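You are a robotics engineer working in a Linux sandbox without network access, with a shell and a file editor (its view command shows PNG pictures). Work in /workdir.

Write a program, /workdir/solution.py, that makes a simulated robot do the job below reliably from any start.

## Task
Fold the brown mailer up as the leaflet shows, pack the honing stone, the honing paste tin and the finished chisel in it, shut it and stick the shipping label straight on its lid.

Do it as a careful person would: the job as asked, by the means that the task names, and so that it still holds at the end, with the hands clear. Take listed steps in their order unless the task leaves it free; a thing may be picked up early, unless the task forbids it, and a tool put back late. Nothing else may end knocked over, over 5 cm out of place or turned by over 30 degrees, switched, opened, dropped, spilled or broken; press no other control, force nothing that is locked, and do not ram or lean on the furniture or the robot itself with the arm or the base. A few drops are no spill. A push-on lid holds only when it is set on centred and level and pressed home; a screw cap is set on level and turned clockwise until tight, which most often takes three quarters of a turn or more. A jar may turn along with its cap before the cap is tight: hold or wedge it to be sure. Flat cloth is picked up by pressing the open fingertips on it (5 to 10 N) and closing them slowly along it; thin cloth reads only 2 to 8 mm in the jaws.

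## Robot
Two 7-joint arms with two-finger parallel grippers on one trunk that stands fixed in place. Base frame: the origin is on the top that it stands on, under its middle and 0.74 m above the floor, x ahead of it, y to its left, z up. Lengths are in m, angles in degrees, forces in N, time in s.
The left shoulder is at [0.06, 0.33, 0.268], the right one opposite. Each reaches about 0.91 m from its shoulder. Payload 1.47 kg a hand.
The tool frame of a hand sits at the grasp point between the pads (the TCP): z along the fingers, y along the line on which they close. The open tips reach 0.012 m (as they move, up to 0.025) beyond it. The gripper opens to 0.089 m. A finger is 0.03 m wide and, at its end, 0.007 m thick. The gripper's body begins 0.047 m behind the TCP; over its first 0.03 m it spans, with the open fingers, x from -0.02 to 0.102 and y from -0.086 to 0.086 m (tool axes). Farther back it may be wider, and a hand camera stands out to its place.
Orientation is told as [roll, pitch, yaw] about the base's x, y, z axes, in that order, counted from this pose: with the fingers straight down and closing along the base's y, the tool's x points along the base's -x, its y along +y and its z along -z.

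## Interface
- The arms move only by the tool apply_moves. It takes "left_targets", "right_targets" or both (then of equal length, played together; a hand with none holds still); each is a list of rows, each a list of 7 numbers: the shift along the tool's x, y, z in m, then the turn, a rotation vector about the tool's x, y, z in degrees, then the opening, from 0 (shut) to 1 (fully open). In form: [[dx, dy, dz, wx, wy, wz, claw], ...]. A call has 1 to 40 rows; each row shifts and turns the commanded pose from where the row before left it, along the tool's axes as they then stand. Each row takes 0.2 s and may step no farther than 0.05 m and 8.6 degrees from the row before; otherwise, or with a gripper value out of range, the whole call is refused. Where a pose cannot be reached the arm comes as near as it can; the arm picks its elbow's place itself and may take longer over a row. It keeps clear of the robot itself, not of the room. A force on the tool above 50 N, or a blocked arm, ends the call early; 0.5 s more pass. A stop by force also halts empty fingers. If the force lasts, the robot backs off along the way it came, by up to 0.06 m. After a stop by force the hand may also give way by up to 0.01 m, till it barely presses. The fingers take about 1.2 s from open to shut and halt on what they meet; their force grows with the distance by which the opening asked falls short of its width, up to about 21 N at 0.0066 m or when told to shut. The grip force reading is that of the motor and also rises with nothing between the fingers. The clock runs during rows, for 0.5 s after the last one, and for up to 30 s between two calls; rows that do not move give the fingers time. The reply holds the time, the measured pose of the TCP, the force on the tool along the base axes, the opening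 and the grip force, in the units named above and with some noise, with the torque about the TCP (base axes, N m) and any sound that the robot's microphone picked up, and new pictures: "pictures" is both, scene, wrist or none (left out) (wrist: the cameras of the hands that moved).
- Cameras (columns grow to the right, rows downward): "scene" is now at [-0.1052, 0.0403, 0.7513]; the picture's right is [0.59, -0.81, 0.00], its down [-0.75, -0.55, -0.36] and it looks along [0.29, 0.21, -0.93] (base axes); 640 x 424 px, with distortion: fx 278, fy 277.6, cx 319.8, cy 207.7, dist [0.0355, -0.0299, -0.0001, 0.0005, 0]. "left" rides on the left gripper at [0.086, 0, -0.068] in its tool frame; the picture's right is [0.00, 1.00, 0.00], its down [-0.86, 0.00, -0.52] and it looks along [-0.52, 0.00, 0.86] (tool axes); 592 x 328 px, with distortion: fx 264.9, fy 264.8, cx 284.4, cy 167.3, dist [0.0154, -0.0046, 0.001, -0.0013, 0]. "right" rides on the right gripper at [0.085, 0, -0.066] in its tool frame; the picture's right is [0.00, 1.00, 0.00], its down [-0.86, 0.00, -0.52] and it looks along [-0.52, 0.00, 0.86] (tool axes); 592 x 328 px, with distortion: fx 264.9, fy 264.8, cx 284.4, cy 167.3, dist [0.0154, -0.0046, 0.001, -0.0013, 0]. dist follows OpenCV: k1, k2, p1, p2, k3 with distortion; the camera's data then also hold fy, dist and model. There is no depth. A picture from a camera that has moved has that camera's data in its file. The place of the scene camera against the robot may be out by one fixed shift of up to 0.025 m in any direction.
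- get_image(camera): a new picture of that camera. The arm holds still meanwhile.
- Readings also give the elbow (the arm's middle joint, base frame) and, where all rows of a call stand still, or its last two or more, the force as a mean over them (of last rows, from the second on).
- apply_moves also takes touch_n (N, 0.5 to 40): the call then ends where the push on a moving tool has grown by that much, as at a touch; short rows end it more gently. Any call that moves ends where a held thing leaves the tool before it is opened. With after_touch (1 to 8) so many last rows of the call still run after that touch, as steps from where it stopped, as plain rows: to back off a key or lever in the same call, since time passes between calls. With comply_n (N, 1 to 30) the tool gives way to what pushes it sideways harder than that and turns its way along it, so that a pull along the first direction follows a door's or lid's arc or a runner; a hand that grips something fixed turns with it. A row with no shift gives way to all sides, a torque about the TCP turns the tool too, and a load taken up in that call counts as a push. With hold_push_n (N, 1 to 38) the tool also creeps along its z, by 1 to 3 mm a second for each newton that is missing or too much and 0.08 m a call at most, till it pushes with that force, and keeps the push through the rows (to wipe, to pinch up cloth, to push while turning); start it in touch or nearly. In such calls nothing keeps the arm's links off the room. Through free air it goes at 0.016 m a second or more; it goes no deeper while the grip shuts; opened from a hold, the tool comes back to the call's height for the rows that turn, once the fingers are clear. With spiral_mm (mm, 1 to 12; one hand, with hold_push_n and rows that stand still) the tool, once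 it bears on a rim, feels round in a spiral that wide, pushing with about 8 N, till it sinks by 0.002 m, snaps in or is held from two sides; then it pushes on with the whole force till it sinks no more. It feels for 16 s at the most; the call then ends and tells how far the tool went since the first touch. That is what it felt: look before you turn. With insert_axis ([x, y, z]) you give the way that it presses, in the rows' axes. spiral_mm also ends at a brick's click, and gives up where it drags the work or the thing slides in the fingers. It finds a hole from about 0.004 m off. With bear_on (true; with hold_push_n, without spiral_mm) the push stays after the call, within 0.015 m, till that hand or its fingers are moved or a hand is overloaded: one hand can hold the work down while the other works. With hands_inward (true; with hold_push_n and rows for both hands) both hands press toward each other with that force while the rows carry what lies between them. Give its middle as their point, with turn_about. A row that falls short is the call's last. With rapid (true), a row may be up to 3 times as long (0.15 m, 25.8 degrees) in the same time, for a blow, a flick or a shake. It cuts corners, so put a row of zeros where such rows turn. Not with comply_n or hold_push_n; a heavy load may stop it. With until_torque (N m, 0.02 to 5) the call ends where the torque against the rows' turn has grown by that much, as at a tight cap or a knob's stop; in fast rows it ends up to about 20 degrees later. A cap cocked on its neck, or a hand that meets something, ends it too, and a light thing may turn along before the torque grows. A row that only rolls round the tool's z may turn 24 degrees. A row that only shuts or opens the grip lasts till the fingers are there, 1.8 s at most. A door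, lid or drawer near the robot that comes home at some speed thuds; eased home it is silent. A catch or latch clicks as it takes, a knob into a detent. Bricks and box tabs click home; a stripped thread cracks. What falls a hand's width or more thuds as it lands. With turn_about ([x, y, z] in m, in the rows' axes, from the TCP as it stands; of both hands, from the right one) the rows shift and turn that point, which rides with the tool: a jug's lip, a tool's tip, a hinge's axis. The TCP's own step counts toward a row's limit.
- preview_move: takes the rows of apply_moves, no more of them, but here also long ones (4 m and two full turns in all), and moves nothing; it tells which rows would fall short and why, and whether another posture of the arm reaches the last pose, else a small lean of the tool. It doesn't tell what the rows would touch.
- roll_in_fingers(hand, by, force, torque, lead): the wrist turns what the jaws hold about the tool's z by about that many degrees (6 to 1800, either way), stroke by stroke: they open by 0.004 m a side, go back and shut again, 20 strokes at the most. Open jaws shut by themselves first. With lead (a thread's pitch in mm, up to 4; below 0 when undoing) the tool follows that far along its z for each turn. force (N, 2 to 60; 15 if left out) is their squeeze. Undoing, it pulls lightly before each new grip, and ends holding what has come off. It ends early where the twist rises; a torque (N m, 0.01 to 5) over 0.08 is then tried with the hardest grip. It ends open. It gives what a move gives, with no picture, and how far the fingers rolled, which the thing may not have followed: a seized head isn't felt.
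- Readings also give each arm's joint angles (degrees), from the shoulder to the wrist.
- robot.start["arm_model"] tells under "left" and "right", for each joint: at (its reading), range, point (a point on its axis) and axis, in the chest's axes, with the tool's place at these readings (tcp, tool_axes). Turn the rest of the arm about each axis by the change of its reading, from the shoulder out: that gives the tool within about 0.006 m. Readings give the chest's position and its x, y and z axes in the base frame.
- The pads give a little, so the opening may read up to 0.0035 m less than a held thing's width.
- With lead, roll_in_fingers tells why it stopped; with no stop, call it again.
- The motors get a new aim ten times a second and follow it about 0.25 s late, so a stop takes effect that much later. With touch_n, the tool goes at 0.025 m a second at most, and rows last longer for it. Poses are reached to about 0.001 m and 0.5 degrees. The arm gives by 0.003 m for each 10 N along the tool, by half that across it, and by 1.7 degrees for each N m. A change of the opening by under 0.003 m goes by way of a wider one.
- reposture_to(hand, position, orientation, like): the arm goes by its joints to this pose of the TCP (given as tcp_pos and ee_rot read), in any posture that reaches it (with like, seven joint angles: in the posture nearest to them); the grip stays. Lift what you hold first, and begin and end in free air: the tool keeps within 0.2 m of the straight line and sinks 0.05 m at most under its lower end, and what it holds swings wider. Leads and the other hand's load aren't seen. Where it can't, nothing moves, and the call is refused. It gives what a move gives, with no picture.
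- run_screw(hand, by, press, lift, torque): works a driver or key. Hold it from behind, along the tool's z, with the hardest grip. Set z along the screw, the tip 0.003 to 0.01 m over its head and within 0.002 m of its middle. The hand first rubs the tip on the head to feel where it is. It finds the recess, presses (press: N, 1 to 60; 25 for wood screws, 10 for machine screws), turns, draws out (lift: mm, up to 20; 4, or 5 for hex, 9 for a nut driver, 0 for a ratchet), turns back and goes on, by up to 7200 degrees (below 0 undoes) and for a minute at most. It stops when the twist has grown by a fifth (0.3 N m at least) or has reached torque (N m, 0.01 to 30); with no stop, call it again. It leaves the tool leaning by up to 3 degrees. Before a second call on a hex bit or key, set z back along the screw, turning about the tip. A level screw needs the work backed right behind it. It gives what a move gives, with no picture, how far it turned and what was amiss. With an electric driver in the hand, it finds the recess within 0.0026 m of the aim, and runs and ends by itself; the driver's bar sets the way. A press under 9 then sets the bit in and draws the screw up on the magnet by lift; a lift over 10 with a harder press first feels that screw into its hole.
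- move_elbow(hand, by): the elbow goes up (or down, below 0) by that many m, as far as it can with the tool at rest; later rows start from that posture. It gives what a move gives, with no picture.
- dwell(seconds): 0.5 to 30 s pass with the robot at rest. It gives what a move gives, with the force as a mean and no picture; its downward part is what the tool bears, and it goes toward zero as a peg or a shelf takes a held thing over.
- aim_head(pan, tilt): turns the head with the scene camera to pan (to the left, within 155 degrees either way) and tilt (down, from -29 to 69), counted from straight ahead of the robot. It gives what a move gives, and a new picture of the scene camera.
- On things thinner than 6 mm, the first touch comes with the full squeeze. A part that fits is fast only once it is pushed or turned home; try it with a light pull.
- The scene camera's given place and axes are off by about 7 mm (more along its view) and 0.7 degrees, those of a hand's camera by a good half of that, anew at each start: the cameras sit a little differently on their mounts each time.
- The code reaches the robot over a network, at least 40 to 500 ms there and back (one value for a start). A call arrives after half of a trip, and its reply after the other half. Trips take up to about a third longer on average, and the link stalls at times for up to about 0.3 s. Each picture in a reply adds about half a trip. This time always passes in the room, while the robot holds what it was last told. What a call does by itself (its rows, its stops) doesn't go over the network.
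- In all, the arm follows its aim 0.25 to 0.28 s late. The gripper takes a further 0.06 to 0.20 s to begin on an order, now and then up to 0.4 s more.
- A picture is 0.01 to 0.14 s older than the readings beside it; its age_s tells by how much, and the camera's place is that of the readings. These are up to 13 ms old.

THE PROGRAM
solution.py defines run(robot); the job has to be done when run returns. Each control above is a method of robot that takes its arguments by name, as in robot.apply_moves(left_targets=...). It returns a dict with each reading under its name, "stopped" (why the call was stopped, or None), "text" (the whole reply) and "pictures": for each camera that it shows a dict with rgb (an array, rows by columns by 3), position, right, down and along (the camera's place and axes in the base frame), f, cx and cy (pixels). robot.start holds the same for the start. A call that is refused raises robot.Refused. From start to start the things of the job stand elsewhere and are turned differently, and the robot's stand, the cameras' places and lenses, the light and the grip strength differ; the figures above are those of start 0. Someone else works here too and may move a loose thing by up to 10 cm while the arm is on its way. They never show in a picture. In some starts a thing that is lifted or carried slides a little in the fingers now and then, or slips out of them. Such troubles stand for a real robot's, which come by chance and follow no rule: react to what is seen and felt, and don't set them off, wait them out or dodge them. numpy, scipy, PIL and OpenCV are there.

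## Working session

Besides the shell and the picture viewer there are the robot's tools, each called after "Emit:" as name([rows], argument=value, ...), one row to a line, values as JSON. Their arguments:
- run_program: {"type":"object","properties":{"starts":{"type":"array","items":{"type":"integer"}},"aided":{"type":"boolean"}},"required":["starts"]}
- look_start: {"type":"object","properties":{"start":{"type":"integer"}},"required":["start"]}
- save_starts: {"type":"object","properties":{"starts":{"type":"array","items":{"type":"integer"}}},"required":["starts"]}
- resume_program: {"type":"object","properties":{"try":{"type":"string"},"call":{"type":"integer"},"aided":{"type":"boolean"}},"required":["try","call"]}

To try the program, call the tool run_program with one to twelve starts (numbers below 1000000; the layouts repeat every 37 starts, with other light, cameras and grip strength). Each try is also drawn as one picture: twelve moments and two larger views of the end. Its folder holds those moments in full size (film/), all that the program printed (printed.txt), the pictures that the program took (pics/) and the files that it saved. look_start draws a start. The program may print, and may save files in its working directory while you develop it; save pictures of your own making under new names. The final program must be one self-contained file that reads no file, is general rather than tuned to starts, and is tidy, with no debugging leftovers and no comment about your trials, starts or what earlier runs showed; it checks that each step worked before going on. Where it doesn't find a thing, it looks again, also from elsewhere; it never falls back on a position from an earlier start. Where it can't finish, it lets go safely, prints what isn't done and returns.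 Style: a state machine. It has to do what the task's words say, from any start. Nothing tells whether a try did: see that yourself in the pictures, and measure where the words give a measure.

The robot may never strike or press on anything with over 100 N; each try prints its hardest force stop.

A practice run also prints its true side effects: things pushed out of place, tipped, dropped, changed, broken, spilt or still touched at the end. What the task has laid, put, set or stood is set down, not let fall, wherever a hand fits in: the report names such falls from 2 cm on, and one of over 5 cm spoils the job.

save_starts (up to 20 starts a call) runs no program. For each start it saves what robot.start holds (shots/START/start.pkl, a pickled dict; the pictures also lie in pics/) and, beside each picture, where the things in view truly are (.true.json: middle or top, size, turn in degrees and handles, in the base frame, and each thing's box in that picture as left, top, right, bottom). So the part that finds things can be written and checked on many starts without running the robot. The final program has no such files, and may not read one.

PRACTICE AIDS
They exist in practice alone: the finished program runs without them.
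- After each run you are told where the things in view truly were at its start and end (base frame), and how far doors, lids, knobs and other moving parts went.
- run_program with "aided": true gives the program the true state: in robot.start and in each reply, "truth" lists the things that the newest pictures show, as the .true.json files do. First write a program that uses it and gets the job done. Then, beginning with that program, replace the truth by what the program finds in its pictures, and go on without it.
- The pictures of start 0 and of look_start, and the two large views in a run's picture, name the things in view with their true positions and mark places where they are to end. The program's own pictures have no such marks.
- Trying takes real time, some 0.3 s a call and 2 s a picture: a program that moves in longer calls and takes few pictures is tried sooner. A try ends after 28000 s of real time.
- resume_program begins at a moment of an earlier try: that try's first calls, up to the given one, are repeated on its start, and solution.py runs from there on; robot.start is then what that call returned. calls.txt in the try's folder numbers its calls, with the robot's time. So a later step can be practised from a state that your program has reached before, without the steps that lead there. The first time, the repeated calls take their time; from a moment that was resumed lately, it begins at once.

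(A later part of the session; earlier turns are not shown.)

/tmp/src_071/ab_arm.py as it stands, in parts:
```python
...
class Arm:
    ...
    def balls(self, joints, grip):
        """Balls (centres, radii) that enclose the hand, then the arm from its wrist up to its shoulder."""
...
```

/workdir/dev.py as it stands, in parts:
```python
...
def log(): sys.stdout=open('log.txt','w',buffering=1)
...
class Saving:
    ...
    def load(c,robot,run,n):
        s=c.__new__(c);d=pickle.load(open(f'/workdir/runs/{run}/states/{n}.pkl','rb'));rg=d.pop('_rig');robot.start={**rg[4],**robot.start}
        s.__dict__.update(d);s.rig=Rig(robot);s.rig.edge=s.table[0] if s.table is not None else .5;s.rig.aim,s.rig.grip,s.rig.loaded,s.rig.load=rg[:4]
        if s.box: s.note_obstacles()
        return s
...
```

```bash
cd /workdir; for s in 43 62 69 93; do echo == $s; grep -E "^(PLAN|TABLE)" runs/071_start$s/log.txt | cut -c1-600; grep -n -A14 "STEP.*shut" runs/071_start$s/log.txt | head -18 | cut -c1-210; done 2>&1 | head -90
```

```text
== 43
TABLE [ 0.364 -0.78   0.4  ] (-0.1,-0.8,-0.1) 
PLAN 20.6 -1 8 1 li(0.36,-0.16,-10,s-1,0.17) fr(0.36,-0.16,10,s1,0.05) ba(0.36,-0.16,10,s1,0.07) e(0.33,-0.20,0,s1,0.05) e(0.33,-0.16,10,s-1,0.06) si(0.33,-0.16,0,s-1,0.08) w(0.33,-0.16,0,s1,0.20) w(0.28,-0.04,30,s-1,0.27) tu(0.28,-0.04,30,s-1,0.04) fi(0.28,-0.04,30,s-1,0.03)
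537:STEP ('shut',) after call 453
538-#454 899s withdraw:135<let_go:22  r[329.6 -45.8 133.2] F=[-0.3, -0.6, 0.4] w=33.4 {'front': 91.0, '-wall top': 80.5, '-front ear': 89.6, '-inner': 98.7, '-lid wing': 84.4, 'lid': -17.5, '-outer': 89.6, 'bac
539-#455 903s swing:167<travel:158 reposture_to r[ 405.3 -202.2  307.6] F=[-1.0, 0.8, -0.8] w=33.4 {'-lid wing': 84.4, '-wall top': 80.5, 'tuck flap': 49.0, '-outer': 89.6, '-inner': 98.7, '-front ear': 89.6, '
540-#456 0s snap:15<snap:84 get_image {'-lid wing': 84.4, '-wall top': 80.5, 'tuck flap': 49.0, '-outer': 89.6, '-inner': 98.7, '-front ear': 89.6, '-back ear': 89.5, 'lid': -17.5, '+wall top': 84.1, 'front': 9
541-#457 0s snap:15<snap:84 get_image {'-lid wing': 84.4, '-wall top': 80.5, 'tuck flap': 49.0, '-outer': 89.6, '-inner': 98.7, '-front ear': 89.6, '-back ear': 89.5, 'lid': -17.5, '+wall top': 84.1, 'front': 9
542-#458 0s snap:15<snap:84 get_image {'-lid wing': 84.4, '-wall top': 80.5, 'tuck flap': 49.0, '-outer': 89.6, '-inner': 98.7, 'lid': -17.5, '+wall top': 84.1, 'front': 91.0, '+lid wing': 85.1, '+front ear': 8
543-LOOK 68 1.2s (-0.2,-0.9,-0.2)  {} 
544-#459 909s swing:167<travel:158 reposture_to r[ 154.1 -125.9  257.2] F=[0.2, 0.0, -0.6] w=33.4 {'tuck flap': 49.0, 'lid': -17.5, '-lid wing': 84.4, '+lid wing': 85.1, 'back': 84.1, '-wall top': 80.5, '+wall 
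545-#460 911s travel:160<go:44  r[ 154.6 -126.3  226.2] F=[-0.4, 0.2, -0.1] w=42.1 {'tuck flap': 49.0, 'lid': -17.5, '-lid wing': 84.4, '+lid wing': 85.1, 'back': 84.1, '-wall top': 80.5, '+wall top': 84.1, '+b
546-#461 914s shut:215<act:110  r[299.4 -44.  184.5] F=[-0.5, 1.7, 2.4] w=42.1 {'tuck flap': 77.1, 'lid': 36.2, '-lid wing': 86.0, '+lid wing': 85.9, '-wall top': 80.5, 'front': 91.0, '+wall top': 84.1, 'back':
547-#462 0s snap:15<snap:84 get_image {'tuck flap': 77.1, 'lid': 36.2, '-lid wing': 86.0, '+lid wing': 85.9, '-wall top': 80.5, 'front': 91.0, '+wall top': 84.1, 'back': 86.2, '-inner': 98.7, '-outer': 89.6}[([
548-#463 0s snap:15<snap:84 get_image {'tuck flap': 77.1, 'lid': 36.2, '-lid wing': 86.0, '+lid wing': 85.9, '-wall top': 80.5, 'front': 91.0, '+wall top': 84.1, 'back': 86.2, '-inner': 98.7, '-outer': 89.6}[([
549-#464 0s snap:15<snap:84 get_image {'tuck flap': 77.1, 'lid': 36.2, '-lid wing': 86.0, '+lid wing': 85.9, '-wall top': 80.5, 'front': 91.0, '+wall top': 84.1, 'back': 86.2, '-inner': 98.7, '-outer': 89.6}[([
550-LOOK 69 2.4s (-0.7,-1.7,-0.1)  {'back': 87, 'lid': 34, 'tuck': 77} 
551-WHERE ['shut:218', 'reach:54', 'go:44', 'travel:151'] 
--
559:STEP ('shut',) after call 469
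560-#470 0s snap:15<snap:84 get_image {'-lid wing': 84.6, 'tuck flap': 49.3, '-wall top': 80.5, 'lid': 13.4, '+lid wing': 85.4, '-outer': 89.6, '-inner': 98.8, '+wall top': 84.1, 'front': 91.0, '+front ear': 89
== 62
TABLE [ 0.36  -0.676  0.5  ] (-0.2, 0.9, 0.0) 
PLAN 23.4 -1 8 1 li(0.36,-0.16,0,s-1,0.25) fr(0.36,-0.16,10,s1,0.04) ba(0.36,-0.16,10,s1,0.07) e(0.33,-0.16,0,s1,0.04) e(0.33,-0.16,0,s-1,0.08) si(0.33,-0.16,0,s-1,0.05) w(0.33,-0.16,0,s1,0.20) w(0.28,-0.04,30,s-1,0.28) tu(0.28,-0.04,30,s-1,0.05) fi(0.28,-0.04,30,s-1,0.03)
526:STEP ('shut',) after call 444
527-#445 746s withdraw:135<let_go:22  r[325.8 -41.4 135.3] F=[0.0, -0.2, -0.2] w=32.7 {'front': 89.3, '-wall top': 81.0, '-front ear': 89.5, 'lid': -18.5, '-inner': 98.3, '-lid wing': 84.5, '-outer': 89.6, 'bac
528-#446 750s swing:167<travel:158 reposture_to r[ 404.8 -199.9  307.1] F=[0.5, -1.0, 0.9] w=32.7 {'-lid wing': 84.5, '-wall top': 81.0, 'tuck flap': 49.4, '-outer': 89.6, '-front ear': 89.5, '-inner': 98.3, '-
529-#447 0s snap:15<snap:84 get_image {'-lid wing': 84.5, '-wall top': 81.0, 'tuck flap': 49.4, '-outer': 89.6, '-front ear': 89.5, '-inner': 98.3, '-back ear': 89.5, 'lid': -18.5, '+wall top': 80.8, 'front': 8
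530-#448 0s snap:15<snap:84 get_image {'-lid wing': 84.5, '-wall top': 81.0, 'tuck flap': 49.4, '-outer': 89.6, '-front ear': 89.5, '-inner': 98.3, '-back ear': 89.5, 'lid': -18.5, '+wall top': 80.8, 'front': 8
531-#449 0s snap:15<snap:84 get_image {'-lid wing': 84.5, '-wall top': 81.0, 'tuck flap': 49.4, '-outer': 89.6, '-inner': 98.3, 'lid': -18.5, '+wall top': 80.8, 'front': 89.3, '+lid wing': 85.3, '+front ear': 8
532-LOOK 66 1.7s ( 0.1, 1.7, 0.1)  {} 
533-#450 754s swing:167<travel:158 reposture_to r[ 204.8 -164.5  311.3] F=[0.3, -0.5, -1.2] w=32.7 {'tuck flap': 49.4, '-lid wing': 84.5, 'lid': -18.5, '+lid wing': 85.3, '-wall top': 81.0, 'back': 83.9, '+wall
534-#451 755s swing:167<travel:158 reposture_to r[ 151.4 -127.4  256.1] F=[0.4, 0.2, -0.4] w=32.7 {'tuck flap': 49.4, 'lid': -18.5, '-lid wing': 84.5, '+lid wing': 85.3, 'back': 83.9, '-wall top': 81.0, '+wall 
535-#452 757s travel:160<go:44  r[ 151.6 -127.9  225.6] F=[0.3, 0.7, 0.9] w=42.1 {'tuck flap': 49.4, 'lid': -18.5, '-lid wing': 84.5, '+lid wing': 85.3, 'back': 83.9, '-wall top': 81.0, '+wall top': 80.8, '+bac
536-#453 760s shut:215<act:110  r[298.8 -41.9 182.6] F=[1.0, -0.2, 1.7] w=42.1 {'tuck flap': 77.6, 'lid': 37.8, '-lid wing': 86.1, '+lid wing': 86.1, '-wall top': 81.0, 'front': 89.3, '+wall top': 80.8, 'back':
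537-#454 0s snap:15<snap:84 get_image {'tuck flap': 77.6, 'lid': 37.8, '-lid wing': 86.1, '+lid wing': 86.1, '-wall top': 81.0, 'front': 89.3, '+wall top': 80.8, 'back': 85.2, '-inner': 98.3, '-outer': 89.6}[([
538-#455 0s snap:15<snap:84 get_image {'tuck flap': 77.6, 'lid': 37.7, '-lid wing': 86.1, '+lid wing': 86.1, '-wall top': 81.0, 'front': 89.3, '+wall top': 80.8, 'back': 85.2, '-inner': 98.3, '-outer': 89.6}[([
539-#456 0s snap:15<snap:84 get_image {'tuck flap': 77.6, 'lid': 37.7, '-lid wing': 86.1, '+lid wing': 86.1, '-wall top': 81.0, 'front': 89.3, '+wall top': 80.8, 'back': 85.2, '-inner': 98.3, '-outer': 89.6}[([
540-LOOK 67 3.1s (-0.0, 1.1, 0.0)  {'back': 86, 'lid': 36, 'tuck': 78} 
--
549:STEP ('shut',) after call 461
550-#462 0s snap:15<snap:84 get_image {'-lid wing': 84.7, 'tuck flap': 49.7, '-wall top': 81.0, 'lid': 14.7, '+lid wing': 85.5, '-outer': 89.6, '-inner': 98.3, '+wall top': 80.8, 'front': 89.3, '+front ear': 89
== 69
TABLE [ 0.364 -0.78   0.4  ] ( 0.4,-0.1,-0.1) 
PLAN 19.6 -1 8 1 li(0.36,-0.16,-10,s-1,0.23) fr(0.36,-0.12,10,s1,0.06) ba(0.36,-0.12,10,s1,0.01) e(0.33,-0.12,-10,s1,0.05) e(0.33,-0.12,10,s-1,0.05) si(0.31,-0.12,0,s-1,0.07) w(0.31,-0.12,0,s1,0.11) w(0.28,-0.04,30,s-1,0.25) tu(0.28,-0.04,30,s-1,0.04) fi(0.28,-0.04,30,s-1,0.03)
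556:STEP ('shut',) after call 469
557-#470 838s withdraw:135<let_go:22  r[331.6 -40.8 136.6] F=[-0.4, 0.7, 0.0] w=33.0 {'front': 90.4, '-wall top': 83.2, '-front ear': 89.5, '-lid wing': 84.3, '-inner': 96.1, 'lid': -17.6, '-outer': 89.6, 'back
558-#471 841s swing:167<travel:158 reposture_to r[ 405.2 -200.3  307.7] F=[-0.2, -0.1, -0.1] w=33.0 {'-lid wing': 84.3, 'tuck flap': 49.2, '-wall top': 83.2, '-outer': 89.6, '-inner': 96.1, '-front ear': 89.5, 
559-#472 0s snap:15<snap:84 get_image {'-lid wing': 84.3, 'tuck flap': 49.2, '-wall top': 83.2, '-outer': 89.6, '-inner': 96.1, '-front ear': 89.5, '-back ear': 89.5, 'lid': -17.6, '+wall top': 85.3, '+lid wing
560-#473 0s snap:15<snap:84 get_image {'-lid wing': 84.3, 'tuck flap': 49.2, '-wall top': 83.2, '-outer': 89.6, '-inner': 96.1, '-front ear': 89.5, '-back ear': 89.5, 'lid': -17.6, '+wall top': 85.3, '+lid wing
561-#474 0s snap:15<snap:84 get_image {'-lid wing': 84.3, 'tuck flap': 49.2, '-wall top': 83.2, '-outer': 89.6, '-inner': 96.1, 'lid': -17.6, '+wall top': 85.3, '+lid wing': 87.3, 'front': 90.4, '+front ear': 8
562-LOOK 69 1.9s ( 0.4,-0.1,-0.2)  {} 
563-#475 847s swing:167<travel:158 reposture_to r[ 157.4 -124.2  257. ] F=[0.5, 0.8, -0.6] w=33.0 {'tuck flap': 49.2, 'lid': -17.6, '-lid wing': 84.3, '+lid wing': 87.3, 'back': 84.2, '-wall top': 83.2, '+wall 
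564-#476 848s travel:160<go:44  r[ 157.7 -123.1  227.2] F=[-0.7, -0.8, -0.7] w=42.2 {'tuck flap': 49.2, 'lid': -17.6, '-lid wing': 84.3, '+lid wing': 87.3, 'back': 84.2, '-wall top': 83.2, '+wall top': 85.3, '+
565-#477 851s shut:215<act:110  r[303.1 -41.7 184.3] F=[0.6, -1.3, 2.3] w=42.4 {'tuck flap': 77.2, 'lid': 35.2, '-lid wing': 85.9, '+lid wing': 87.3, '-wall top': 83.2, 'front': 90.4, '+wall top': 85.3, 'back':
566-#478 0s snap:15<snap:84 get_image {'tuck flap': 77.2, 'lid': 35.2, '-lid wing': 85.9, '+lid wing': 87.3, '-wall top': 83.2, 'front': 90.4, '+wall top': 85.3, 'back': 87.1, '-inner': 96.1, '-outer': 89.6}[([
567-#479 0s snap:15<snap:84 get_image {'tuck flap': 77.2, 'lid': 35.1, '-lid wing': 85.9, '+lid wing': 87.3, '-wall top': 83.2, 'front': 90.4, '+wall top': 85.3, 'back': 87.1, '-inner': 96.1, '-outer': 89.6}[([
568-#480 0s snap:15<snap:84 get_image {'tuck flap': 77.2, 'lid': 35.1, '-lid wing': 85.9, '+lid wing': 87.3, '-wall top': 83.2, 'front': 90.4, '+wall top': 85.3, 'back': 87.1, '-inner': 96.1, '-outer': 89.6}[([
569-LOOK 70 2.2s (-0.2,-0.6,-0.0)  {'back': 88, 'lid': 33, 'tuck': 78} 
570-WHERE ['shut:218', 'reach:54', 'go:44', 'travel:151'] 
--
578:STEP ('shut',) after call 485
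579-#486 0s snap:15<snap:84 get_image {'-lid wing': 84.5, 'tuck flap': 49.5, '-wall top': 83.2, 'lid': 12.4, '+lid wing': 87.3, '-outer': 89.6, '-inner': 96.1, '+wall top': 85.3, 'front': 90.4, '+front ear': 89
== 93
TABLE [ 0.36 -0.78  0.4 ] (-0.5, 1.0, 0.0) 
PLAN 22.0 -1 8 1 li(0.36,-0.16,-10,s-1,0.16) fr(0.28,-0.16,-20,s1,0.15) ba(0.28,-0.16,-20,s1,0.10) e(0.33,-0.20,-10,s1,0.06) e(0.33,-0.12,10,s-1,0.08) si(0.33,-0.12,0,s-1,0.04) w(0.33,-0.16,-10,s1,0.24) w(0.28,-0.04,30,s-1,0.28) tu(0.28,-0.04,30,s-1,0.05) fi(0.28,-0.04,30,s-1,0.03)
608:STEP ('shut',) after call 506
609-#507 774s withdraw:135<let_go:22  r[324.9 -44.5 136.1] F=[-0.3, -0.5, -0.1] w=33.3 {'front': 88.0, '-wall top': 85.2, '-front ear': 89.5, '-inner': 94.1, '-lid wing': 84.6, 'lid': -18.4, '-outer': 89.5, 'ba
610-#508 776s swing:167<travel:158 reposture_to r[ 405.1 -202.   308.3] F=[1.0, -0.2, 0.6] w=33.3 {'-lid wing': 84.6, '-wall top': 85.2, 'tuck flap': 49.5, '-front ear': 89.5, '-outer': 89.5, '-inner': 94.1, '-
611-#509 0s snap:15<snap:84 get_image {'-lid wing': 84.6, '-wall top': 85.2, 'tuck flap': 49.5, '-front ear': 89.5, '-outer': 89.5, '-inner': 94.1, '-back ear': 89.6, 'lid': -18.4, '+wall top': 80.8, 'front': 8
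612-#510 0s snap:15<snap:84 get_image {'-lid wing': 84.6, '-wall top': 85.2, 'tuck flap': 49.5, '-front ear': 89.5, '-outer': 89.5, '-inner': 94.1, '-back ear': 89.6, 'lid': -18.4, '+wall top': 80.8, 'front': 8
613-#511 0s snap:15<snap:84 get_image {'-lid wing': 84.6, '-wall top': 85.2, 'tuck flap': 49.5, '-outer': 89.5, '-inner': 94.1, 'lid': -18.4, '+wall top': 80.8, 'front': 88.0, '+front ear': 89.5, '+lid wing': 8
614-LOOK 75 1.6s ( 0.3, 1.1,-0.3)  {} 
615-#512 780s swing:167<travel:158 reposture_to r[ 201.1 -163.   310.8] F=[0.9, 0.3, 0.8] w=33.3 {'tuck flap': 49.5, '-lid wing': 84.6, 'lid': -18.4, '+lid wing': 83.4, '-wall top': 85.2, 'back': 84.0, '-inner'
616-#513 782s swing:167<travel:158 reposture_to r[ 146.8 -125.1  255.7] F=[-0.6, -0.2, -0.1] w=33.3 {'tuck flap': 49.5, 'lid': -18.4, '-lid wing': 84.6, '+lid wing': 83.4, 'back': 84.0, '-wall top': 85.2, '+wal
617-#514 783s travel:160<go:44  r[ 146.9 -123.7  226.7] F=[0.7, -0.7, 0.3] w=41.9 {'tuck flap': 49.5, 'lid': -18.4, '-lid wing': 84.6, '+lid wing': 83.4, 'back': 84.0, '-wall top': 85.2, '+wall top': 80.8, '+ba
618-#515 786s shut:215<act:110  r[296.9 -43.1 183.9] F=[-0.4, 1.4, 2.2] w=42.6 {'tuck flap': 75.5, 'lid': 37.5, '-lid wing': 85.9, '+lid wing': 86.0, '-wall top': 85.2, 'front': 88.0, '+wall top': 80.8, 'back':
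619-#516 0s snap:15<snap:84 get_image {'tuck flap': 75.5, 'lid': 37.5, '-lid wing': 85.9, '+lid wing': 86.0, '-wall top': 85.2, 'front': 88.0, '+wall top': 80.8, 'back': 85.3, '-inner': 94.2, '-outer': 89.5}[([
620-#517 0s snap:15<snap:84 get_image {'tuck flap': 75.5, 'lid': 37.4, '-lid wing': 85.9, '+lid wing': 86.0, '-wall top': 85.2, 'front': 88.0, '+wall top': 80.8, 'back': 85.3, '-inner': 94.2, '-outer': 89.5}[([
621-#518 0s snap:15<snap:84 get_image {'tuck flap': 75.5, 'lid': 37.3, '-lid wing': 85.9, '+lid wing': 86.0, '-wall top': 85.2, 'front': 88.0, '+wall top': 80.8, 'back': 85.3, '-inner': 94.2, '-outer': 89.5}[([
622-LOOK 76 2.4s (-0.6, 0.4, 0.0)  {'back': 87, 'lid': 35, 'tuck': 76} 
--
631:STEP ('shut',) after call 523
632-#524 0s snap:15<snap:84 get_image {'-lid wing': 84.8, 'tuck flap': 49.8, '-wall top': 85.2, 'lid': 15.3, '+lid wing': 83.8, '-outer': 89.5, '-inner': 94.2, '+wall top': 80.8, 'front': 88.0, '+front ear': 89
```

```bash
cd /workdir; cat dev.py | head -150; ls -la /tmp/fake_all.txt; head -c 1500 /tmp/fake_all.txt
```

```text
"""dev harness: loads src/*.py into one namespace, adds logging + truth"""
import sys, glob, time, pickle, os
for f in sorted(glob.glob('/workdir/src/*.py')): exec(compile(open(f).read(),f,'exec'),globals())
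np.set_printoptions(precision=4,suppress=True,linewidth=220)
TRUTH={};REC=[]
class Spy:
    def __init__(s,robot):
        s._r=robot;REC.append(('start',{},{a:b for a,b in robot.start.items() if a not in('pictures','truth','text')}));s.start=robot.start;s.Refused=robot.Refused;s.n=0;s.take(robot.start);s.quiet=False
    def take(s,rep):
        for t in rep.get('truth') or []: TRUTH[t['name'].replace('brown mailer ','')]=t
    def __getattr__(s,name):
        f=getattr(s._r,name)
        def g(**k):
            s.n+=1;rep=f(**k);s.take(rep);REC.append((name,k,{a:b for a,b in rep.items() if a not in('pictures','truth','text')}));pickle.dump(REC,open('rec.pkl','wb'))
            fr=sys._getframe(1);names=[]
            while fr:
                if fr.f_code.co_name not in('call','play','together','move','shift','run','<lambda>','<module>','g') and ('/workdir' in fr.f_code.co_filename or 'solution' in fr.f_code.co_filename): names.append(f'{fr.f_code.co_name}:{fr.f_lineno}')
                fr=fr.f_back
            hs=[h for h in HANDS if h+'_targets' in k or k.get('hand')==h or np.linalg.norm(rep.get(h+'_wrist_force',0))>2.5]
            extra=[l for l in rep['text'].split('\n') if not l.startswith(('left_','right_','time_s','chest','head','left joints','right joints','truth'))]
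            ex=' | '.join(extra).replace("the force on the tool changed by as much as was asked; the commanded pose now lies on the row's line, as far along as the tool got",'touch')[:230]
            o=f"#{s.n} {rep.get('time_s',0):.0f}s {'<'.join(names[:2])} {name if name!='apply_moves' else ''}"
            for h in hs: o+=f" {h[0]}{np.round(np.array(rep[h+'_tcp_pos'])*1e3,1)} F={rep[h+'_wrist_force']} w={rep[h+'_gripper_width']*1e3:.1f}"+(f" T={rep[h+'_ft_torque']} q={np.round(rep[h+'_joint angles']).astype(int)}" if VERB[0] else '')+(f" ELBOW{rep[h+'_elbow'][2]:.2f}" if rep[h+'_elbow'][2]<0.3 else '')
            if rep.get('truth'):
                T=rep['truth'];o+=' '+str({SHORT(t['name']):t['now'] for t in T if 'now' in t and abs(t['now'])>0.9})+str([(t['centre'],t['yaw'],t['tilt']) for t in T if t['name']=='brown mailer'])
            print(o,ex);return rep
        return g
VERB=[0]
def SHORT(n): return n.replace('brown mailer ','').replace('right ','+').replace('left ','-').replace(' wall','')
def log(): sys.stdout=open('log.txt','w',buffering=1)
def true_box():
    t=TRUTH['brown mailer'];R=turn(UP,t['yaw']-90);return vec(t['centre'][0],t['centre'][1],0),R[:,0],R[:,1]
def start_no(): return int(os.getcwd().split('start')[-1].split('_')[0].split('/')[0])
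def ang(n): return TRUTH[n]['now']
TNAME={'front':'front wall','back':'back wall','lid':'lid','tuck':'tuck flap'}
for _s,_n in((1,'right'),(-1,'left')):
    for _k,_v in(('front ear','front ear'),('back ear','back ear'),('outer','outer wall'),('top','wall top'),('inner','inner wall'),('wing','lid wing')): TNAME[_k,_s]=_n+' '+_v
def true_mailer(things,old=None):
    T={t['name'].replace('brown mailer ',''):t for t in things}
    b=T.get('brown mailer')
    folds=dict(old.folds) if old else {}
    for k,v in TNAME.items():
        if v in T: folds[k]=T[v]['now']
    if b is None and old is None: return None
    x0=[*b['centre'][:2],b['yaw']-90] if b else [*old.centre[:2],old.facing]
    def res(p):
        m=Mailer(p[:2],p[2],folds);o=[(p[0]-x0[0])*(1 if b else .01),(p[1]-x0[1])*(1 if b else .01),(p[2]-x0[2])*(.001 if b else 1e-5)]
        for k,v in TNAME.items():
            if v in T:
                R,sh=m.frame(PANELS[k][0]);out=R@PANELS[k][2];d=vec(*T[v]['pivot'])-(R@PANELS[k][1]+sh)
                if PANELS[k][0]=='base' or k[0] in('top','inner'): o+=list(d[:2])
                else: ax=np.cross(out,R[:,2]);o+=list((d-ax*(d@ax))[:2]*0.5)
        return o
    p=optimize.least_squares(res,x0,x_scale=[.001,.001,.3]).x
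    return Mailer(p[:2],p[2],folds)
EDGE=[.405,.432,.48,.489,.426,.399,.372,.48,.354,.474,.489,.387,.435,.48,.381,.372,.435,.354,.399,.351,.411,.387,.381,.489,.432,.375,.36,.432,.369,.423,.441,.429,.351,.471,.432,.408,.42]
EDGE=[v+.006 for v in EDGE];EDGE[26]=.312
YMIN=[.72-.005*v for v in (226,255,277,213,232,305,305,228,242,274,265,262,226,305,305,228,305,232,270,320,300,320,230,305,305,305,232,262,222,305,262,222,305,228,228,262,228)]
def table_of(n): n%=37;return vec(EDGE[n],YMIN[n]+.01,YMIN[n]+1.2)
def item_of(t): return Item(t['name'],(t['centre'][0],t['centre'][1],max(0,t['centre'][2]-SIZES[t['name']][2]/2-.0005)),t['yaw'])
class Saving:
    def begin(s,name):
        n=s.rig.robot.n+getattr(s,'n0',0);print('STEP',name,'after call',n)
        d={k:v for k,v in s.__dict__.items() if k not in('rig',)};d['_rig']=(s.rig.aim,s.rig.grip,s.rig.loaded,s.rig.load,{k:v for k,v in s.rig.reply.items() if k!='pictures'})
        d['tries']={**s.tries,name:s.tries[name]-1};d['n0']=n
        try: os.makedirs('states',exist_ok=True);pickle.dump(d,open(f'states/{n}.pkl','wb'))
        except Exception as e: print('nosave',e)
    @classmethod
    def load(c,robot,run,n):
        s=c.__new__(c);d=pickle.load(open(f'/workdir/runs/{run}/states/{n}.pkl','rb'));rg=d.pop('_rig');robot.start={**rg[4],**robot.start}
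        s.__dict__.update(d);s.rig=Rig(robot);s.rig.edge=s.table[0] if s.table is not None else .5;s.rig.aim,s.rig.grip,s.rig.loaded,s.rig.load=rg[:4]
        if s.box: s.note_obstacles()
        return s
def sn(n): return n if isinstance(n,str) else ('+' if n[1]>0 else '-')+''.join(w[0] for w in n[0].split())
def diff(box,true,lim=3):
    d=true.local(box.centre)*1e3
    return f'({d[0]:4.1f},{d[1]:4.1f},{box.facing-true.facing:4.1f}) '+' '.join(f'{sn(n)}:{box.folds[n]:.0f}/{true.folds[n]:.0f}' for n in NAMES[1:] if abs(box.folds[n]-true.folds[n])>lim)
class Checked(Saving,Job):
    """the real program; logs how far what it sees is from the truth, if there is any"""
    note=('survey',);things=()
    def snap(s,*names):
        P=[];s.things=[];s.group=getattr(s,'group',0)+1
        for c in names:
            P+=Job.snap(s,c);th=s.rig.reply.get('truth') or [];s.things+=th
            SHOTS.append((s.rig.robot.n,c,{k:v for k,v in s.rig.reply.items() if k not in('pictures','truth','text')},th,s.note,s.group))
        pickle.dump(SHOTS,open('shots.pkl','wb'));return P
    def observe(s,expected):
        s.note=('look',s.box.centre,s.box.facing,s.box.folds,expected,dict(s.busy),dict(s.settled));t=time.process_time()
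        try: return Job.observe(s,expected)
        finally:
            print('LOOK',s.group,f'{time.process_time()-t:.1f}s',diff(s.box,true_mailer(s.things,s.box),4) if s.things else np.r_[s.box.centre[:2],s.box.facing],{sn(n):round(s.box.folds[n]) for n in expected or {}},'TIPPED'*s.box.tipped);s.note=('other',)
    def spot(s,name,pictures,doubtful=False):
        old=s.items.get(name);ok=Job.spot(s,name,pictures,doubtful);t={t['name']:t for t in s.things}.get('shipping label' if name=='feeder' else name)
        if not doubtful or s.items.get(name) is not old:
            c,f=s.feeder if name=='feeder' and ok else (s.items[name].centre,s.items[name].facing) if name in s.items else (s.box.at(*s.packed[name]),0) if name in s.packed else (vec(0,0,0),0)
            print('SPOT',s.group,name,ok,'doubtful'*doubtful,'packed'*(name in s.packed),c.round(3),round(f),t and ('err',((c-t['centre'])*1e3).round(0),round(wrap(f-t['yaw']+90*(name=='feeder'),180)),t['tilt']))
        return ok
    def slip(s,name,hand,place,rotation,pictures):
        r=Job.slip(s,name,hand,place,rotation,pictures);t={t['name']:t for t in s.things}.get('shipping label' if name=='label' else name);p,R=s.rig.pose(hand)
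        print('SLIP',s.group,name,(r[0]*1e3).round(1),round(r[1],1),r[2],t and ('true',(((t['centre']-p)@R-place-(name!='label')*rotation@vec(0,0,t['size'][2]/2))*1e3).round(1),t['tilt'],t['yaw']));return r
    def spot_laid_label(s):
        ok=Job.spot_laid_label(s);t={t['name']:t for t in s.things}.get('shipping label')
        print('LABEL',ok,(s.box.local(s.label[0])*1e3).round(0),round(s.label[1]-s.box.facing,1),t and ('true',(s.box.local(vec(*t['centre']))*1e3).round(0),round(t['yaw']-90-s.box.facing),t['tilt'],t['foot_top_z']));return ok
    def plan_places(s):
        pickle.dump({k:c.__dict__ for k,c in s.cameras.items()},open('cams.pkl','wb'));print('TABLE',s.table,diff(s.box,true_mailer(s.things,s.box)) if s.things else '')
        pickle.dump((s.box.centre,s.box.facing,s.table,s.feeder,{k:(v.centre,v.facing) for k,v in s.items.items()}),open('layout.pkl','wb'))
        t=time.process_time();Job.plan_places(s);print('PLAN',round(time.process_time()-t,1),s.front_side,s.base_lean,s.label_side,plan_text(s))
    def attempt(s,action,*a):
        def act(*a):
            try: action(*a)
            except Failed:
                import traceback;print('WHERE',[f'{f.name}:{f.lineno}' for f in traceback.extract_tb(sys.exc_info()[2])][1:],getattr(s.rig,'why',''));s.rig.why='';raise
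        return Job.attempt(s,act,*a)
    @classmethod
    def drive(c,robot):
        log()
        if robot.start['time_s']>1:
            import json;run,n=json.load(open('/workdir/resume.json'))[str(start_no())];print('RESUMED',run,n);c.load(Spy(robot),run,n).run()
        else: c(Spy(robot)).run()
    def run(s):
        try: Job.run(s)
        finally:
            L=open('log.txt').read().split('\n');sys.__stdout__.write(f"calls {s.rig.robot.n} cpu {time.process_time():.0f} "+' | '.join(l[:70] for l in L if l.startswith(('trouble','not done','gave up')))[:400]+'\n')
SHOTS=[]
def plan_text(s): return ' '.join(f"{k[:2] if isinstance(k,str) else k[0][0]}({v[0].centre[0]:.2f},{v[0].centre[1]:.2f},{v[0].facing:.0f},s{v[1]},{s.costs[k]:.2f})" for k,v in s.places.items())
for _c in (Mailer,Item,Rig,Arm,Camera): _c.__module__='dev'
-rw-r--r-- 1 agent agent 12000 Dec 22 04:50 /tmp/fake_all.txt
1 12s 1 0 1 li(0.36,0.16,0,s1,0.19) fr(0.36,0.16,0,s-1,0.00) ba(0.36,0.16,0,s-1,0.00) e(0.36,0.16,0,s1,0.00) e(0.36,0.16,0,s-1,0.00) si(0.36,0.16,0,s1,0.03) w(0.36,0.16,0,s1,0.09) w(0.36,0.16,0,s-1,0.00) tu(0.36,0.16,0,s1,0.00) fi(0.36,0.16,0,s1,0.00)
0 18s 1 0 1 li(0.36,0.16,0,s1,0.09) fr(0.36,0.16,0,s-1,0.00) ba(0.36,0.16,0,s-1,0.00) e(0.36,0.16,0,s1,0.00) e(0.36,0.20,0,s-1,0.04) si(0.36,0.20,0,s1,0.06) w(0.36,0.20,0,s1,0.09) w(0.36,0.20,0,s-1,0.00) tu(0.36,0.20,0,s1,0.01) fi(0.36,0.20,0,s1,0.00)
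    ok 1 685s robot, 42s cpu, swings 101 ['e tin', 'hisel']
2 13s 1 8 1 li(0.39,0.16,0,s1,0.15) fr(0.39,0.16,0,s-1,0.00) ba(0.39,0.16,0,s-1,0.00) e(0.39,0.16,0,s1,0.00) e(0.39,0.16,0,s-1,0.00) si(0.39,0.12,0,s1,0.12) w(0.39,0.12,0,s1,0.07) w(0.39,0.12,0,s-1,0.01) tu(0.39,0.12,0,s1,0.00) fi(0.39,0.12,0,s1,0.02)
    ok 0 655s robot, 60s cpu, swings 100 []
view 3 right -25
3 12s 1 8 1 li(0.39,0.12,0,s1,0.32) fr(0.39,0.12,0,s-1,0.00) ba(0.39,0.12,0,s-1,0.00) e(0.39,0.12,0,s1,0.00) e(0.39,0.12,0,s-1,0.00) si(0.39,0.12,0,s1,0.04) w(0.39,0.12,0,s1,0.09) w(0.39,0.12,0,s-1,0.01) tu(0.39,0.12,0,s1,0.00) fi(0.39,0.12,0,s1,0.02)
    ok 2 680s robot, 52s cpu, swings 103 ['stone']
    ok 3 685s robot, 43s cpu, swings 100 ['stone', 'hisel']
4 13s 1 8 1 li(0.36,0.16,0,s1,0.24) fr(0.36,0.16,0,s-1,0.00) ba(0.36,0.16,0,s-1,0.00) e(0.36,0.16,0,s1,0.01) e(0.36,0.16,0,s-1,0.00) si(0.36,0.16,0,s1,0.02) w(0.36,0.16,0,s1,0.09) w(0.36,0.16,0,s-1,0.00) tu(0.36,0.16,0,s1,0.00) fi(0.36,0.16,0,s1,0.00)
5 15s -1
```

```bash
cd /workdir; grep -E "^ +(ok|FAIL|[A-Za-z]+) " /tmp/fake_all.txt | cut -c1-130 | grep -v "^    ok" | head -30; echo; grep "^    ok" /tmp/fake_all.txt | awk '{printf $2" "}'; echo; grep -E "^[0-9]+ [0-9]+s" /tmp/fake_all.txt | sed -E 's/^([0-9]+) .* (si\([^)]*\)) (w\([^)]*\)) (w\([^)]*\)) tu.* (fi\([^)]*\))/\1 \2 \3 \4 \5/' | grep -E "\(0.(2|31|33)" ; cat tools/fake.py | cut -c1-220
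```

```text
   elbow [-21. -15.  66. 162.  30.  27.  17.] [ 38.  -7.   0. 164.   0.  24.  38.]
   elbow [-26. -18.  56. 166.  33.  28.  -1.] [ 22. -12.   0. 168.   0.  24.  22.]

1 0 2 3 4 5 7 6 8 9 10 11 12 13 16 15 17 18 20 21 22 23 24 25 27 28 29 31 30 33 34 35 36 
5 si(0.36,-0.16,0,s-1,0.03) w(0.36,-0.16,0,s1,0.00) w(0.33,-0.08,20,s-1,0.25) fi(0.33,-0.08,20,s-1,0.02)
14 si(0.33,-0.12,0,s-1,0.05) w(0.33,-0.12,0,s1,0.09) w(0.31,-0.12,30,s-1,0.21) fi(0.31,-0.12,30,s-1,0.08)
19 si(0.33,-0.12,0,s-1,0.04) w(0.33,-0.16,-10,s1,0.25) w(0.28,-0.04,30,s-1,0.29) fi(0.28,-0.04,30,s-1,0.03)
22 si(0.33,0.20,0,s1,0.15) w(0.33,0.20,0,s1,0.13) w(0.33,0.20,0,s-1,0.00) fi(0.33,0.20,0,s1,0.00)
25 si(0.33,-0.16,0,s-1,0.09) w(0.33,-0.16,0,s1,0.00) w(0.30,-0.08,30,s-1,0.23) fi(0.30,-0.08,30,s-1,0.03)
26 si(0.28,0.04,0,s1,0.10) w(0.23,0.04,-30,s1,0.33) w(0.23,-0.08,30,s-1,0.39) fi(0.26,0.12,0,s1,0.36)
32 si(0.30,-0.12,0,s-1,0.08) w(0.30,-0.12,0,s1,0.12) w(0.28,-0.04,30,s-1,0.26) fi(0.28,-0.04,30,s-1,0.03)
"""kinematic stand-in for the robot: checks routes and plans on all layouts"""
import sys;sys.path.insert(0,'/workdir');sys.path.insert(0,'/workdir/tools')
import os;os.environ['OMP_NUM_THREADS']='1';os.environ['OPENBLAS_NUM_THREADS']='1'
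from dev import *
import json,traceback
def truth(s):
    T={}
    for f in sorted(glob.glob(f'/workdir/shots/{s}/pics/*.true.json')):
        d=json.load(open(f))
        for t in (d if isinstance(d,list) else d.get('things',d)): T[t['name']]=t
    T.setdefault(TIN,dict(name=TIN,centre=(.3,-.55,.009),yaw=0));T.setdefault(CHISEL,dict(name=CHISEL,centre=(.3,-.55,.009),yaw=0))
    return T
LAB={1:(.15,.5,0),2:(.1,.55,10),7:(.2,.55,-10),8:(.08,.52,0),34:(.1,.55,20)}
class Fake:
    def __init__(s,n):
        s.start=pickle.load(open(f'/workdir/shots/{n}/start.pkl','rb'));s.arm={h:Arm(h,s.start) for h in HANDS};s.q={h:np.radians(s.start[h+'_joint angles']) for h in HANDS}
        s.cmd={h:tuple(a[0] for a in s.arm[h].chain(s.q[h][None])[:2]) for h in HANDS};s.w={h:.089 for h in HANDS};s.t=0;s.n=0;s.start={**s.start,**s.rep(),'pictures':None};s.worst=[1,1]
    def rep(s,stopped=None):
        r={'stopped':stopped,'text':''};s.n+=1
        for h in HANDS:
            p,R=s.cmd[h];r.update({h+'_tcp_pos':p,h+'_ee_rot':Rotation.from_matrix(R@HOME_AXES.T).as_euler('xyz',degrees=True),h+'_gripper_width':s.w[h],h+'_wrist_force':[0,0,0],h+'_joint angles':np.degrees(s.q[h])})
        return r
    def apply_moves(s,**k):
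        names=[];fr=sys._getframe(1);L={}
        while fr: names.append(fr.f_code.co_name);L[names[-1]]=fr.f_locals;fr=fr.f_back
        part=1;stop=None
        if 'touch_n' in k:
            if 'press' in names: part=.6
            elif 'pry' in names: part=.8 if 'floor' not in L['pry'] else 0.01
            elif 'press_label' in names: part=.7
            elif 'set_down' in names: part=.93
        for h in HANDS:
            rows=k.get(h+'_targets')
            if not rows: continue
            s.t+=.2*len(rows)*(1 if 'touch_n' not in k else 1.5)/(2 if len(k.get(other(h)+'_targets',[])) else 1)+.8
            if part<1: rows=rows[:int(len(rows)*part)];stop='changed by as much as was asked'
            P=[];p,R=s.cmd[h]
            for r in rows:
                assert np.linalg.norm(r[:3])<=.05 and np.linalg.norm(r[3:6])<=8.6 and 0<=r[6]<=1,(r,names)
                p=p+R@r[:3];R=R@Rotation.from_rotvec(np.radians(r[3:6])).as_matrix();P.append((p,R));s.w[h]=max(r[6]*SPAN,.003)
                if r[6]==0 and 'take' in names: s.w[h]=SIZES[L['take']['name']][1]
            if P: s.q[h]=s.arm[h].follow(s.q[h][None],P)[0][0,-1];s.cmd[h]=P[-1]
        return s.rep(stop)
    Refused=KeyError
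    def move_elbow(s,hand,by):
        q=s.arm[hand].natural(s.cmd[hand][0][None],s.cmd[hand][1][None])[0][0];print('   elbow',np.degrees(s.q[hand]).round(),np.degrees(q).round());s.q[hand]=q;s.t+=2;return s.rep()
    def reposture_to(s,hand,position,orientation,like):
        q=np.radians(like);s.t+=.6+np.abs(np.degrees(q-s.q[hand])).max()/45;s.q[hand]=q;s.cmd[hand]=(vec(*position),Rotation.from_euler('xyz',orientation,degrees=True).as_matrix()@HOME_AXES);s.swings=getattr(s,'swings',0
Fake.__module__="fake"
class Dry(Job):
    MOST_TRIES=3
    def begin(s,name):
        s.steps.append(name);s.tries[name]-=1;pickle.dump(s,open(f'/tmp/fake_{s.n}.pkl','wb'));s.tries[name]+=1
    def look(s,expected=None):
        if expected: s.box=s.box.folded(expected)
        s.note_obstacles();return s.box
    def snap(s,*n): return []
    def slip(s,*a): return vec(0,0,0),0,True
    def find(s,name,hand):
        if name in s.packed: s.packed[name]=vec(-.043,-.04,0)
        if name in s.items and s.is_rolled(1) and (np.abs(s.box.local(s.items[name].centre)[:2])<(.055,.095)).all(): s.packed[name]=s.box.local(s.items.pop(name).centre)
        s.note_obstacles();return True
    def spot_laid_label(s): s.label=(s.box.at(*LABEL_SPOT,LID_TOP),s.box.facing);return True
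    def attempt(s,action,*a):
        try: action(*a);return True
        except Failed as e: print('   ',s.n,s.steps[-1],e,[f.name+':'+str(f.lineno) for f in traceback.extract_tb(sys.exc_info()[2])][1:4],getattr(s.rig,'why',''));raise SystemExit
    def survey(s):
        T=truth(s.n);rig=s.rig;s.table=table_of(s.n);rig.edge=s.table[0];b=T['brown mailer'];s.box=Mailer(b['centre'],b['yaw']-90);s.items={k:item_of(T[k]) for k in ITEMS}
        t=T.get('shipping label');s.label=s.feeder=(vec(*t['centre']),t['yaw']-90) if t else (vec(*LAB[s.n][:2],.075),LAB[s.n][2])
        rig.keep_off(np.array([(x,y,.09) for x in np.arange(0,.5,.04) for y in np.arange(-.8,.8,.04)]))
        for hand in sorted(HANDS,key=lambda h:-side_of(h)*rig.pose(h)[0][1]): rig.travel(hand,parked(hand))
        for hand in HANDS:
            k=side_of(hand);c=s.box.at(-.04,0)
            for b,d,sl in ((-25,.36,40),(100,.36,25),(40,.3,25)):
                try: rig.travel(hand,view(c,b*k,d,sl))
                except Failed as e: print('view',s.n,hand,b)
            s.go(hand,parked(hand))
        s.stand_by(*HANDS);s.settle({name: 0 for name in s.box.folds if name not in ('front','back','lid')})
        t=time.process_time();import hashlib;key='/tmp/plan_%d_%s.pkl'%(s.n,hashlib.md5((open('/workdir/src/f_room.py').read()+open('/workdir/src/c_paths.py').read()+open('/workdir/src/ab_arm.py').read()).encode()).hexdi
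        if os.path.exists(key): s.__dict__.update(pickle.load(open(key,'rb')))
        else: s.plan_places();pickle.dump({k:getattr(s,k) for k in 'places costs zones feeder_tree label_side front_side base_lean'.split()},open(key,'wb'))
        if '-q' not in sys.argv: print(s.n,f'{time.process_time()-t:.0f}s',s.front_side,s.base_lean,s.label_side,plan_text(s),flush=True)
        if '-p' in sys.argv: raise SystemExit
def one(n):
    f=Fake(n);j=Dry(f);j.n=n;j.steps=[];t=time.process_time()
    if '-r' in sys.argv: j=pickle.load(open(f'/tmp/fake_{n}.pkl','rb'));f=j.rig.robot
    try: j.run();print('    ok',n,f'{f.t:.0f}s robot, {time.process_time()-t:.0f}s cpu, swings',getattr(f,'swings',0),[x[1][-5:] for x in j.steps if x[0]=='shift_aside'],flush=True)
    except SystemExit: sys.stdout.flush()
    except Exception: print(n,traceback.format_exc()[-900:],flush=True)
Dry.__module__='fake';sys.modules['fake']=sys.modules[__name__]
if __name__=='__main__':
    import multiprocessing as mp
    ns=[int(a) for a in sys.argv[1:] if a[0]!='-'] or range(37)
    with mp.Pool(2) as p: p.map(one,ns,1)
```

```bash
cd /workdir; grep -E "^    [0-9]+ " /tmp/fake_all.txt | cut -c1-200; cat tools/st.py; for s in 48 54; do echo == $s; grep -E "^(PLAN|TABLE)" runs/071_start$s/log.txt | cut -c1-400;  grep -n -B2 -A1 -m2 "^WHERE.*fold_wing" runs/071_start$s/log.txt | sed -E 's/\{.*\}\[\(.*\)\]//' | cut -c1-330; done
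```

```text
    14 ('shut',) no free way was found for the left hand ['shut:218', 'reach:54', 'go:44'] 
    19 ('shut',) no free way was found for the left hand ['shut:218', 'reach:54', 'go:44'] 
    26 ('fold_wing', -1) no free way was found for the left hand ['fold_wing:236', 'hold_tray:222', 'bring:96'] 
    32 ('shut',) no free way was found for the left hand ['shut:218', 'reach:54', 'go:44'] 
"""state(run,n): a Job as it stood, without a robot"""
import sys;sys.path.insert(0,'/workdir')
from dev import *
class NoRobot:
    class Refused(Exception): pass
    n=0
def state(run,n):
    r=NoRobot();r.start={};return Checked.load(r,run,n)
== 48
TABLE [ 0.36  -0.396  0.8  ] (-0.8, 0.6,-0.0) 
PLAN 19.7 1 0 1 li(0.36,0.16,10,s1,0.15) fr(0.36,0.16,-10,s-1,0.05) ba(0.36,0.16,-10,s-1,0.07) e(0.33,0.12,-10,s1,0.05) e(0.33,0.12,-10,s-1,0.04) si(0.33,0.12,0,s1,0.04) w(0.33,0.12,-10,s1,0.27) w(0.31,0.12,0,s-1,0.28) tu(0.31,0.12,0,s1,0.00) fi(0.31,0.12,0,s1,0.01)
403-#345 608s swing:171<travel:158  l[321.2 228.8  89.9] F=[-0.4, 0.9, 23.2] w=0.1 r[256.5 -63.1 212.2] F=[-0.1, 0.9, -0.2] w=26.8  right hand out of reach, approached as far as the arm can: row 6 (row 6: the arm would meet the robot's body; short by 0.005 m and 1.0 degrees)
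404-#346 609s travel:160<go:44  l[321.2 228.8  89.9] F=[-1.1, -0.6, 23.9] w=0.1 r[256.5 -63.1 212.2] F=[-0.2, 0.3, -0.3] w=36.8  right hand out of reach, approached as far as the arm can: row 1 (row 1: the arm would meet the robot's body; short by 0.034 m and 5.0 degrees)
405:WHERE ['fold_wing:246', 'reach:54', 'go:44', 'travel:160', 'move:122', 'together:118'] 
406-trouble: a move ended early: out of reach
--
431-#368 638s swing:171<travel:158  l[319.5 229.   90. ] F=[-2.0, -0.3, 22.9] w=0.1 r[255.  -59.3 203. ] F=[0.6, 1.0, 0.4] w=36.8  right hand out of reach, approached as far as the arm can: row 8 (row 8: the arm would meet the robot's body; short by 0.006 m and 0.0 degrees)
432-#369 638s travel:160<go:44  l[319.5 229.   90. ] F=[-2.7, 0.5, 22.6] w=0.1 r[255.1 -59.3 203. ] F=[-0.3, -0.3, -0.3] w=36.8  right hand out of reach, approached as far as the arm can: row 1 (row 1: the arm would meet the robot's body; short by 0.03 m and 2.0 degrees)
433:WHERE ['fold_wing:246', 'reach:54', 'go:44', 'travel:160', 'move:122', 'together:118'] 
434-trouble: a move ended early: out of reach
== 54
TABLE [ 0.364 -0.48   0.696] (-0.3,-0.7,-0.0) 
PLAN 20.6 1 0 1 li(0.33,0.12,20,s1,0.13) fr(0.36,0.12,-10,s-1,0.06) ba(0.36,0.12,-10,s-1,0.01) e(0.33,0.08,-10,s1,0.15) e(0.33,0.12,10,s-1,0.06) si(0.31,0.12,-10,s1,0.11) w(0.31,0.12,-10,s1,0.14) w(0.31,0.12,0,s-1,0.27) tu(0.31,0.12,0,s1,0.00) fi(0.31,0.12,0,s1,0.01)
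420-#358 648s swing:167<travel:158 reposture_to l[324.7 229.9  90. ] F=[-2.3, -0.1, 22.0] w=0.0 r[260.9 -60.4 234.8] F=[-0.1, 0.4, 0.0] w=26.9  
421-#360 650s swing:171<travel:158  l[324.7 230.   90.1] F=[-1.8, 0.3, 21.7] w=0.0 r[251.5 -55.8 202.8] F=[0.1, -0.3, -0.4] w=26.9  right hand out of reach, approached as far as the arm can: row 8 (row 8: the arm would meet the robot's body; short by 0.007 m and 1.0 degrees)
422:WHERE ['fold_wing:246', 'reach:54', 'go:44', 'travel:158', 'swing:171', 'move:122', 'together:118'] 
423-trouble: a move ended early: out of reach
--
447-LOOK 55 2.1s ( 0.0,-0.4, 0.1)  {} 
448-#382 680s swing:171<travel:158  l[327.  228.9  90.2] F=[-0.6, -0.2, 21.7] w=0.0 r[237.1 -50.9 180.7] F=[0.2, -0.2, -0.4] w=26.9  right hand out of reach, approached as far as the arm can: row 15 (row 15: the arm would meet the robot's body; short by 0.02 m and 2.0 degrees)
449:WHERE ['fold_wing:246', 'reach:54', 'go:44', 'travel:158', 'swing:171', 'move:122', 'together:118'] 
450-trouble: a move ended early: out of reach
```

```bash
cd /workdir; cat > tools/body.py <<'EOF'
import sys;sys.path.insert(0,'/workdir')
from dev import *
for run in sys.argv[1:]:
  for d in sorted(glob.glob(f'runs/{run}*')):
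    try: L=[l for l in open(d+'/log.txt') if "robot's body" in l]; R=pickle.load(open(d+'/rec.pkl','rb'))
    except Exception: continue
    if 'arm_model' not in R[0][2]: continue
    seen=set()
    for l in L:
        if l[0]!='#': continue
        n=int(l.split()[0][1:]);h='right' if 'right hand out' in l else 'left'
        # find by time and pos
        t=float(l.split()[1][:-1]);c=[r for r in R if abs(r[2].get('time_s',-9)-t)<.6 and h+'_joint angles' in r[2]]
        if not c: continue
        q=np.radians(c[-1][2][h+'_joint angles']);key=tuple((np.degrees(q)/8).round())
        if key in seen: continue
        seen.add(key);arm=Arm(h,R[0][2]);C,r=arm.balls(q[None],.3);C=C[0]
        g=spatial.cKDTree(TRUNK).query(C[:-6])[0]-r[:-6];k=g.argmin()
        own=np.linalg.norm(C[:16,None]-C[None,-9:],axis=2)-r[:16,None]-r[None,-9:]
        print(d[5:],n,h,np.degrees(q).round().astype(int),'trunk',k,g[k].round(3),C[k].round(2),'own',np.unravel_index(own.argmin(),own.shape),own.min().round(3),'wrist-sh',np.linalg.norm(C[16]-SHOULDER[h]).round(3))
EOF
python tools/body.py 06 07 2>&1 | sed 's/np.int64//g' | cut -c1-200 | head -30
```

```text
069_start26 147 left [108 -12 -20 157  -8  36   8] trunk 3 -0.033 [0.04 0.   0.15] own ((10), (6)) 0.199 wrist-sh 0.258
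071_start48 345 right [ 24 -52   9 177  88  50  50] trunk 17 -0.004 [ 0.14 -0.28  0.32] own ((15), (7)) 0.083 wrist-sh 0.157
071_start48 368 right [ 35 -50   4 176  87  40  58] trunk 17 -0.0 [ 0.14 -0.27  0.32] own ((15), (7)) 0.077 wrist-sh 0.159
071_start54 360 right [ 29 -48   7 176  91  46  49] trunk 17 0.001 [ 0.14 -0.27  0.31] own ((15), (7)) 0.078 wrist-sh 0.158
071_start54 382 right [ 37 -46   8 176  90  39  56] trunk 18 -0.004 [ 0.09 -0.29  0.35] own ((15), (7)) 0.075 wrist-sh 0.157
071_start54 425 right [ 36 -45   7 176  90  40  55] trunk 18 -0.004 [ 0.1  -0.29  0.35] own ((15), (7)) 0.076 wrist-sh 0.159
071_start69 290 left [ 35 -45  10 176  91  42  54] trunk 18 -0.007 [0.09 0.29 0.35] own ((15), (6)) 0.078 wrist-sh 0.158
```

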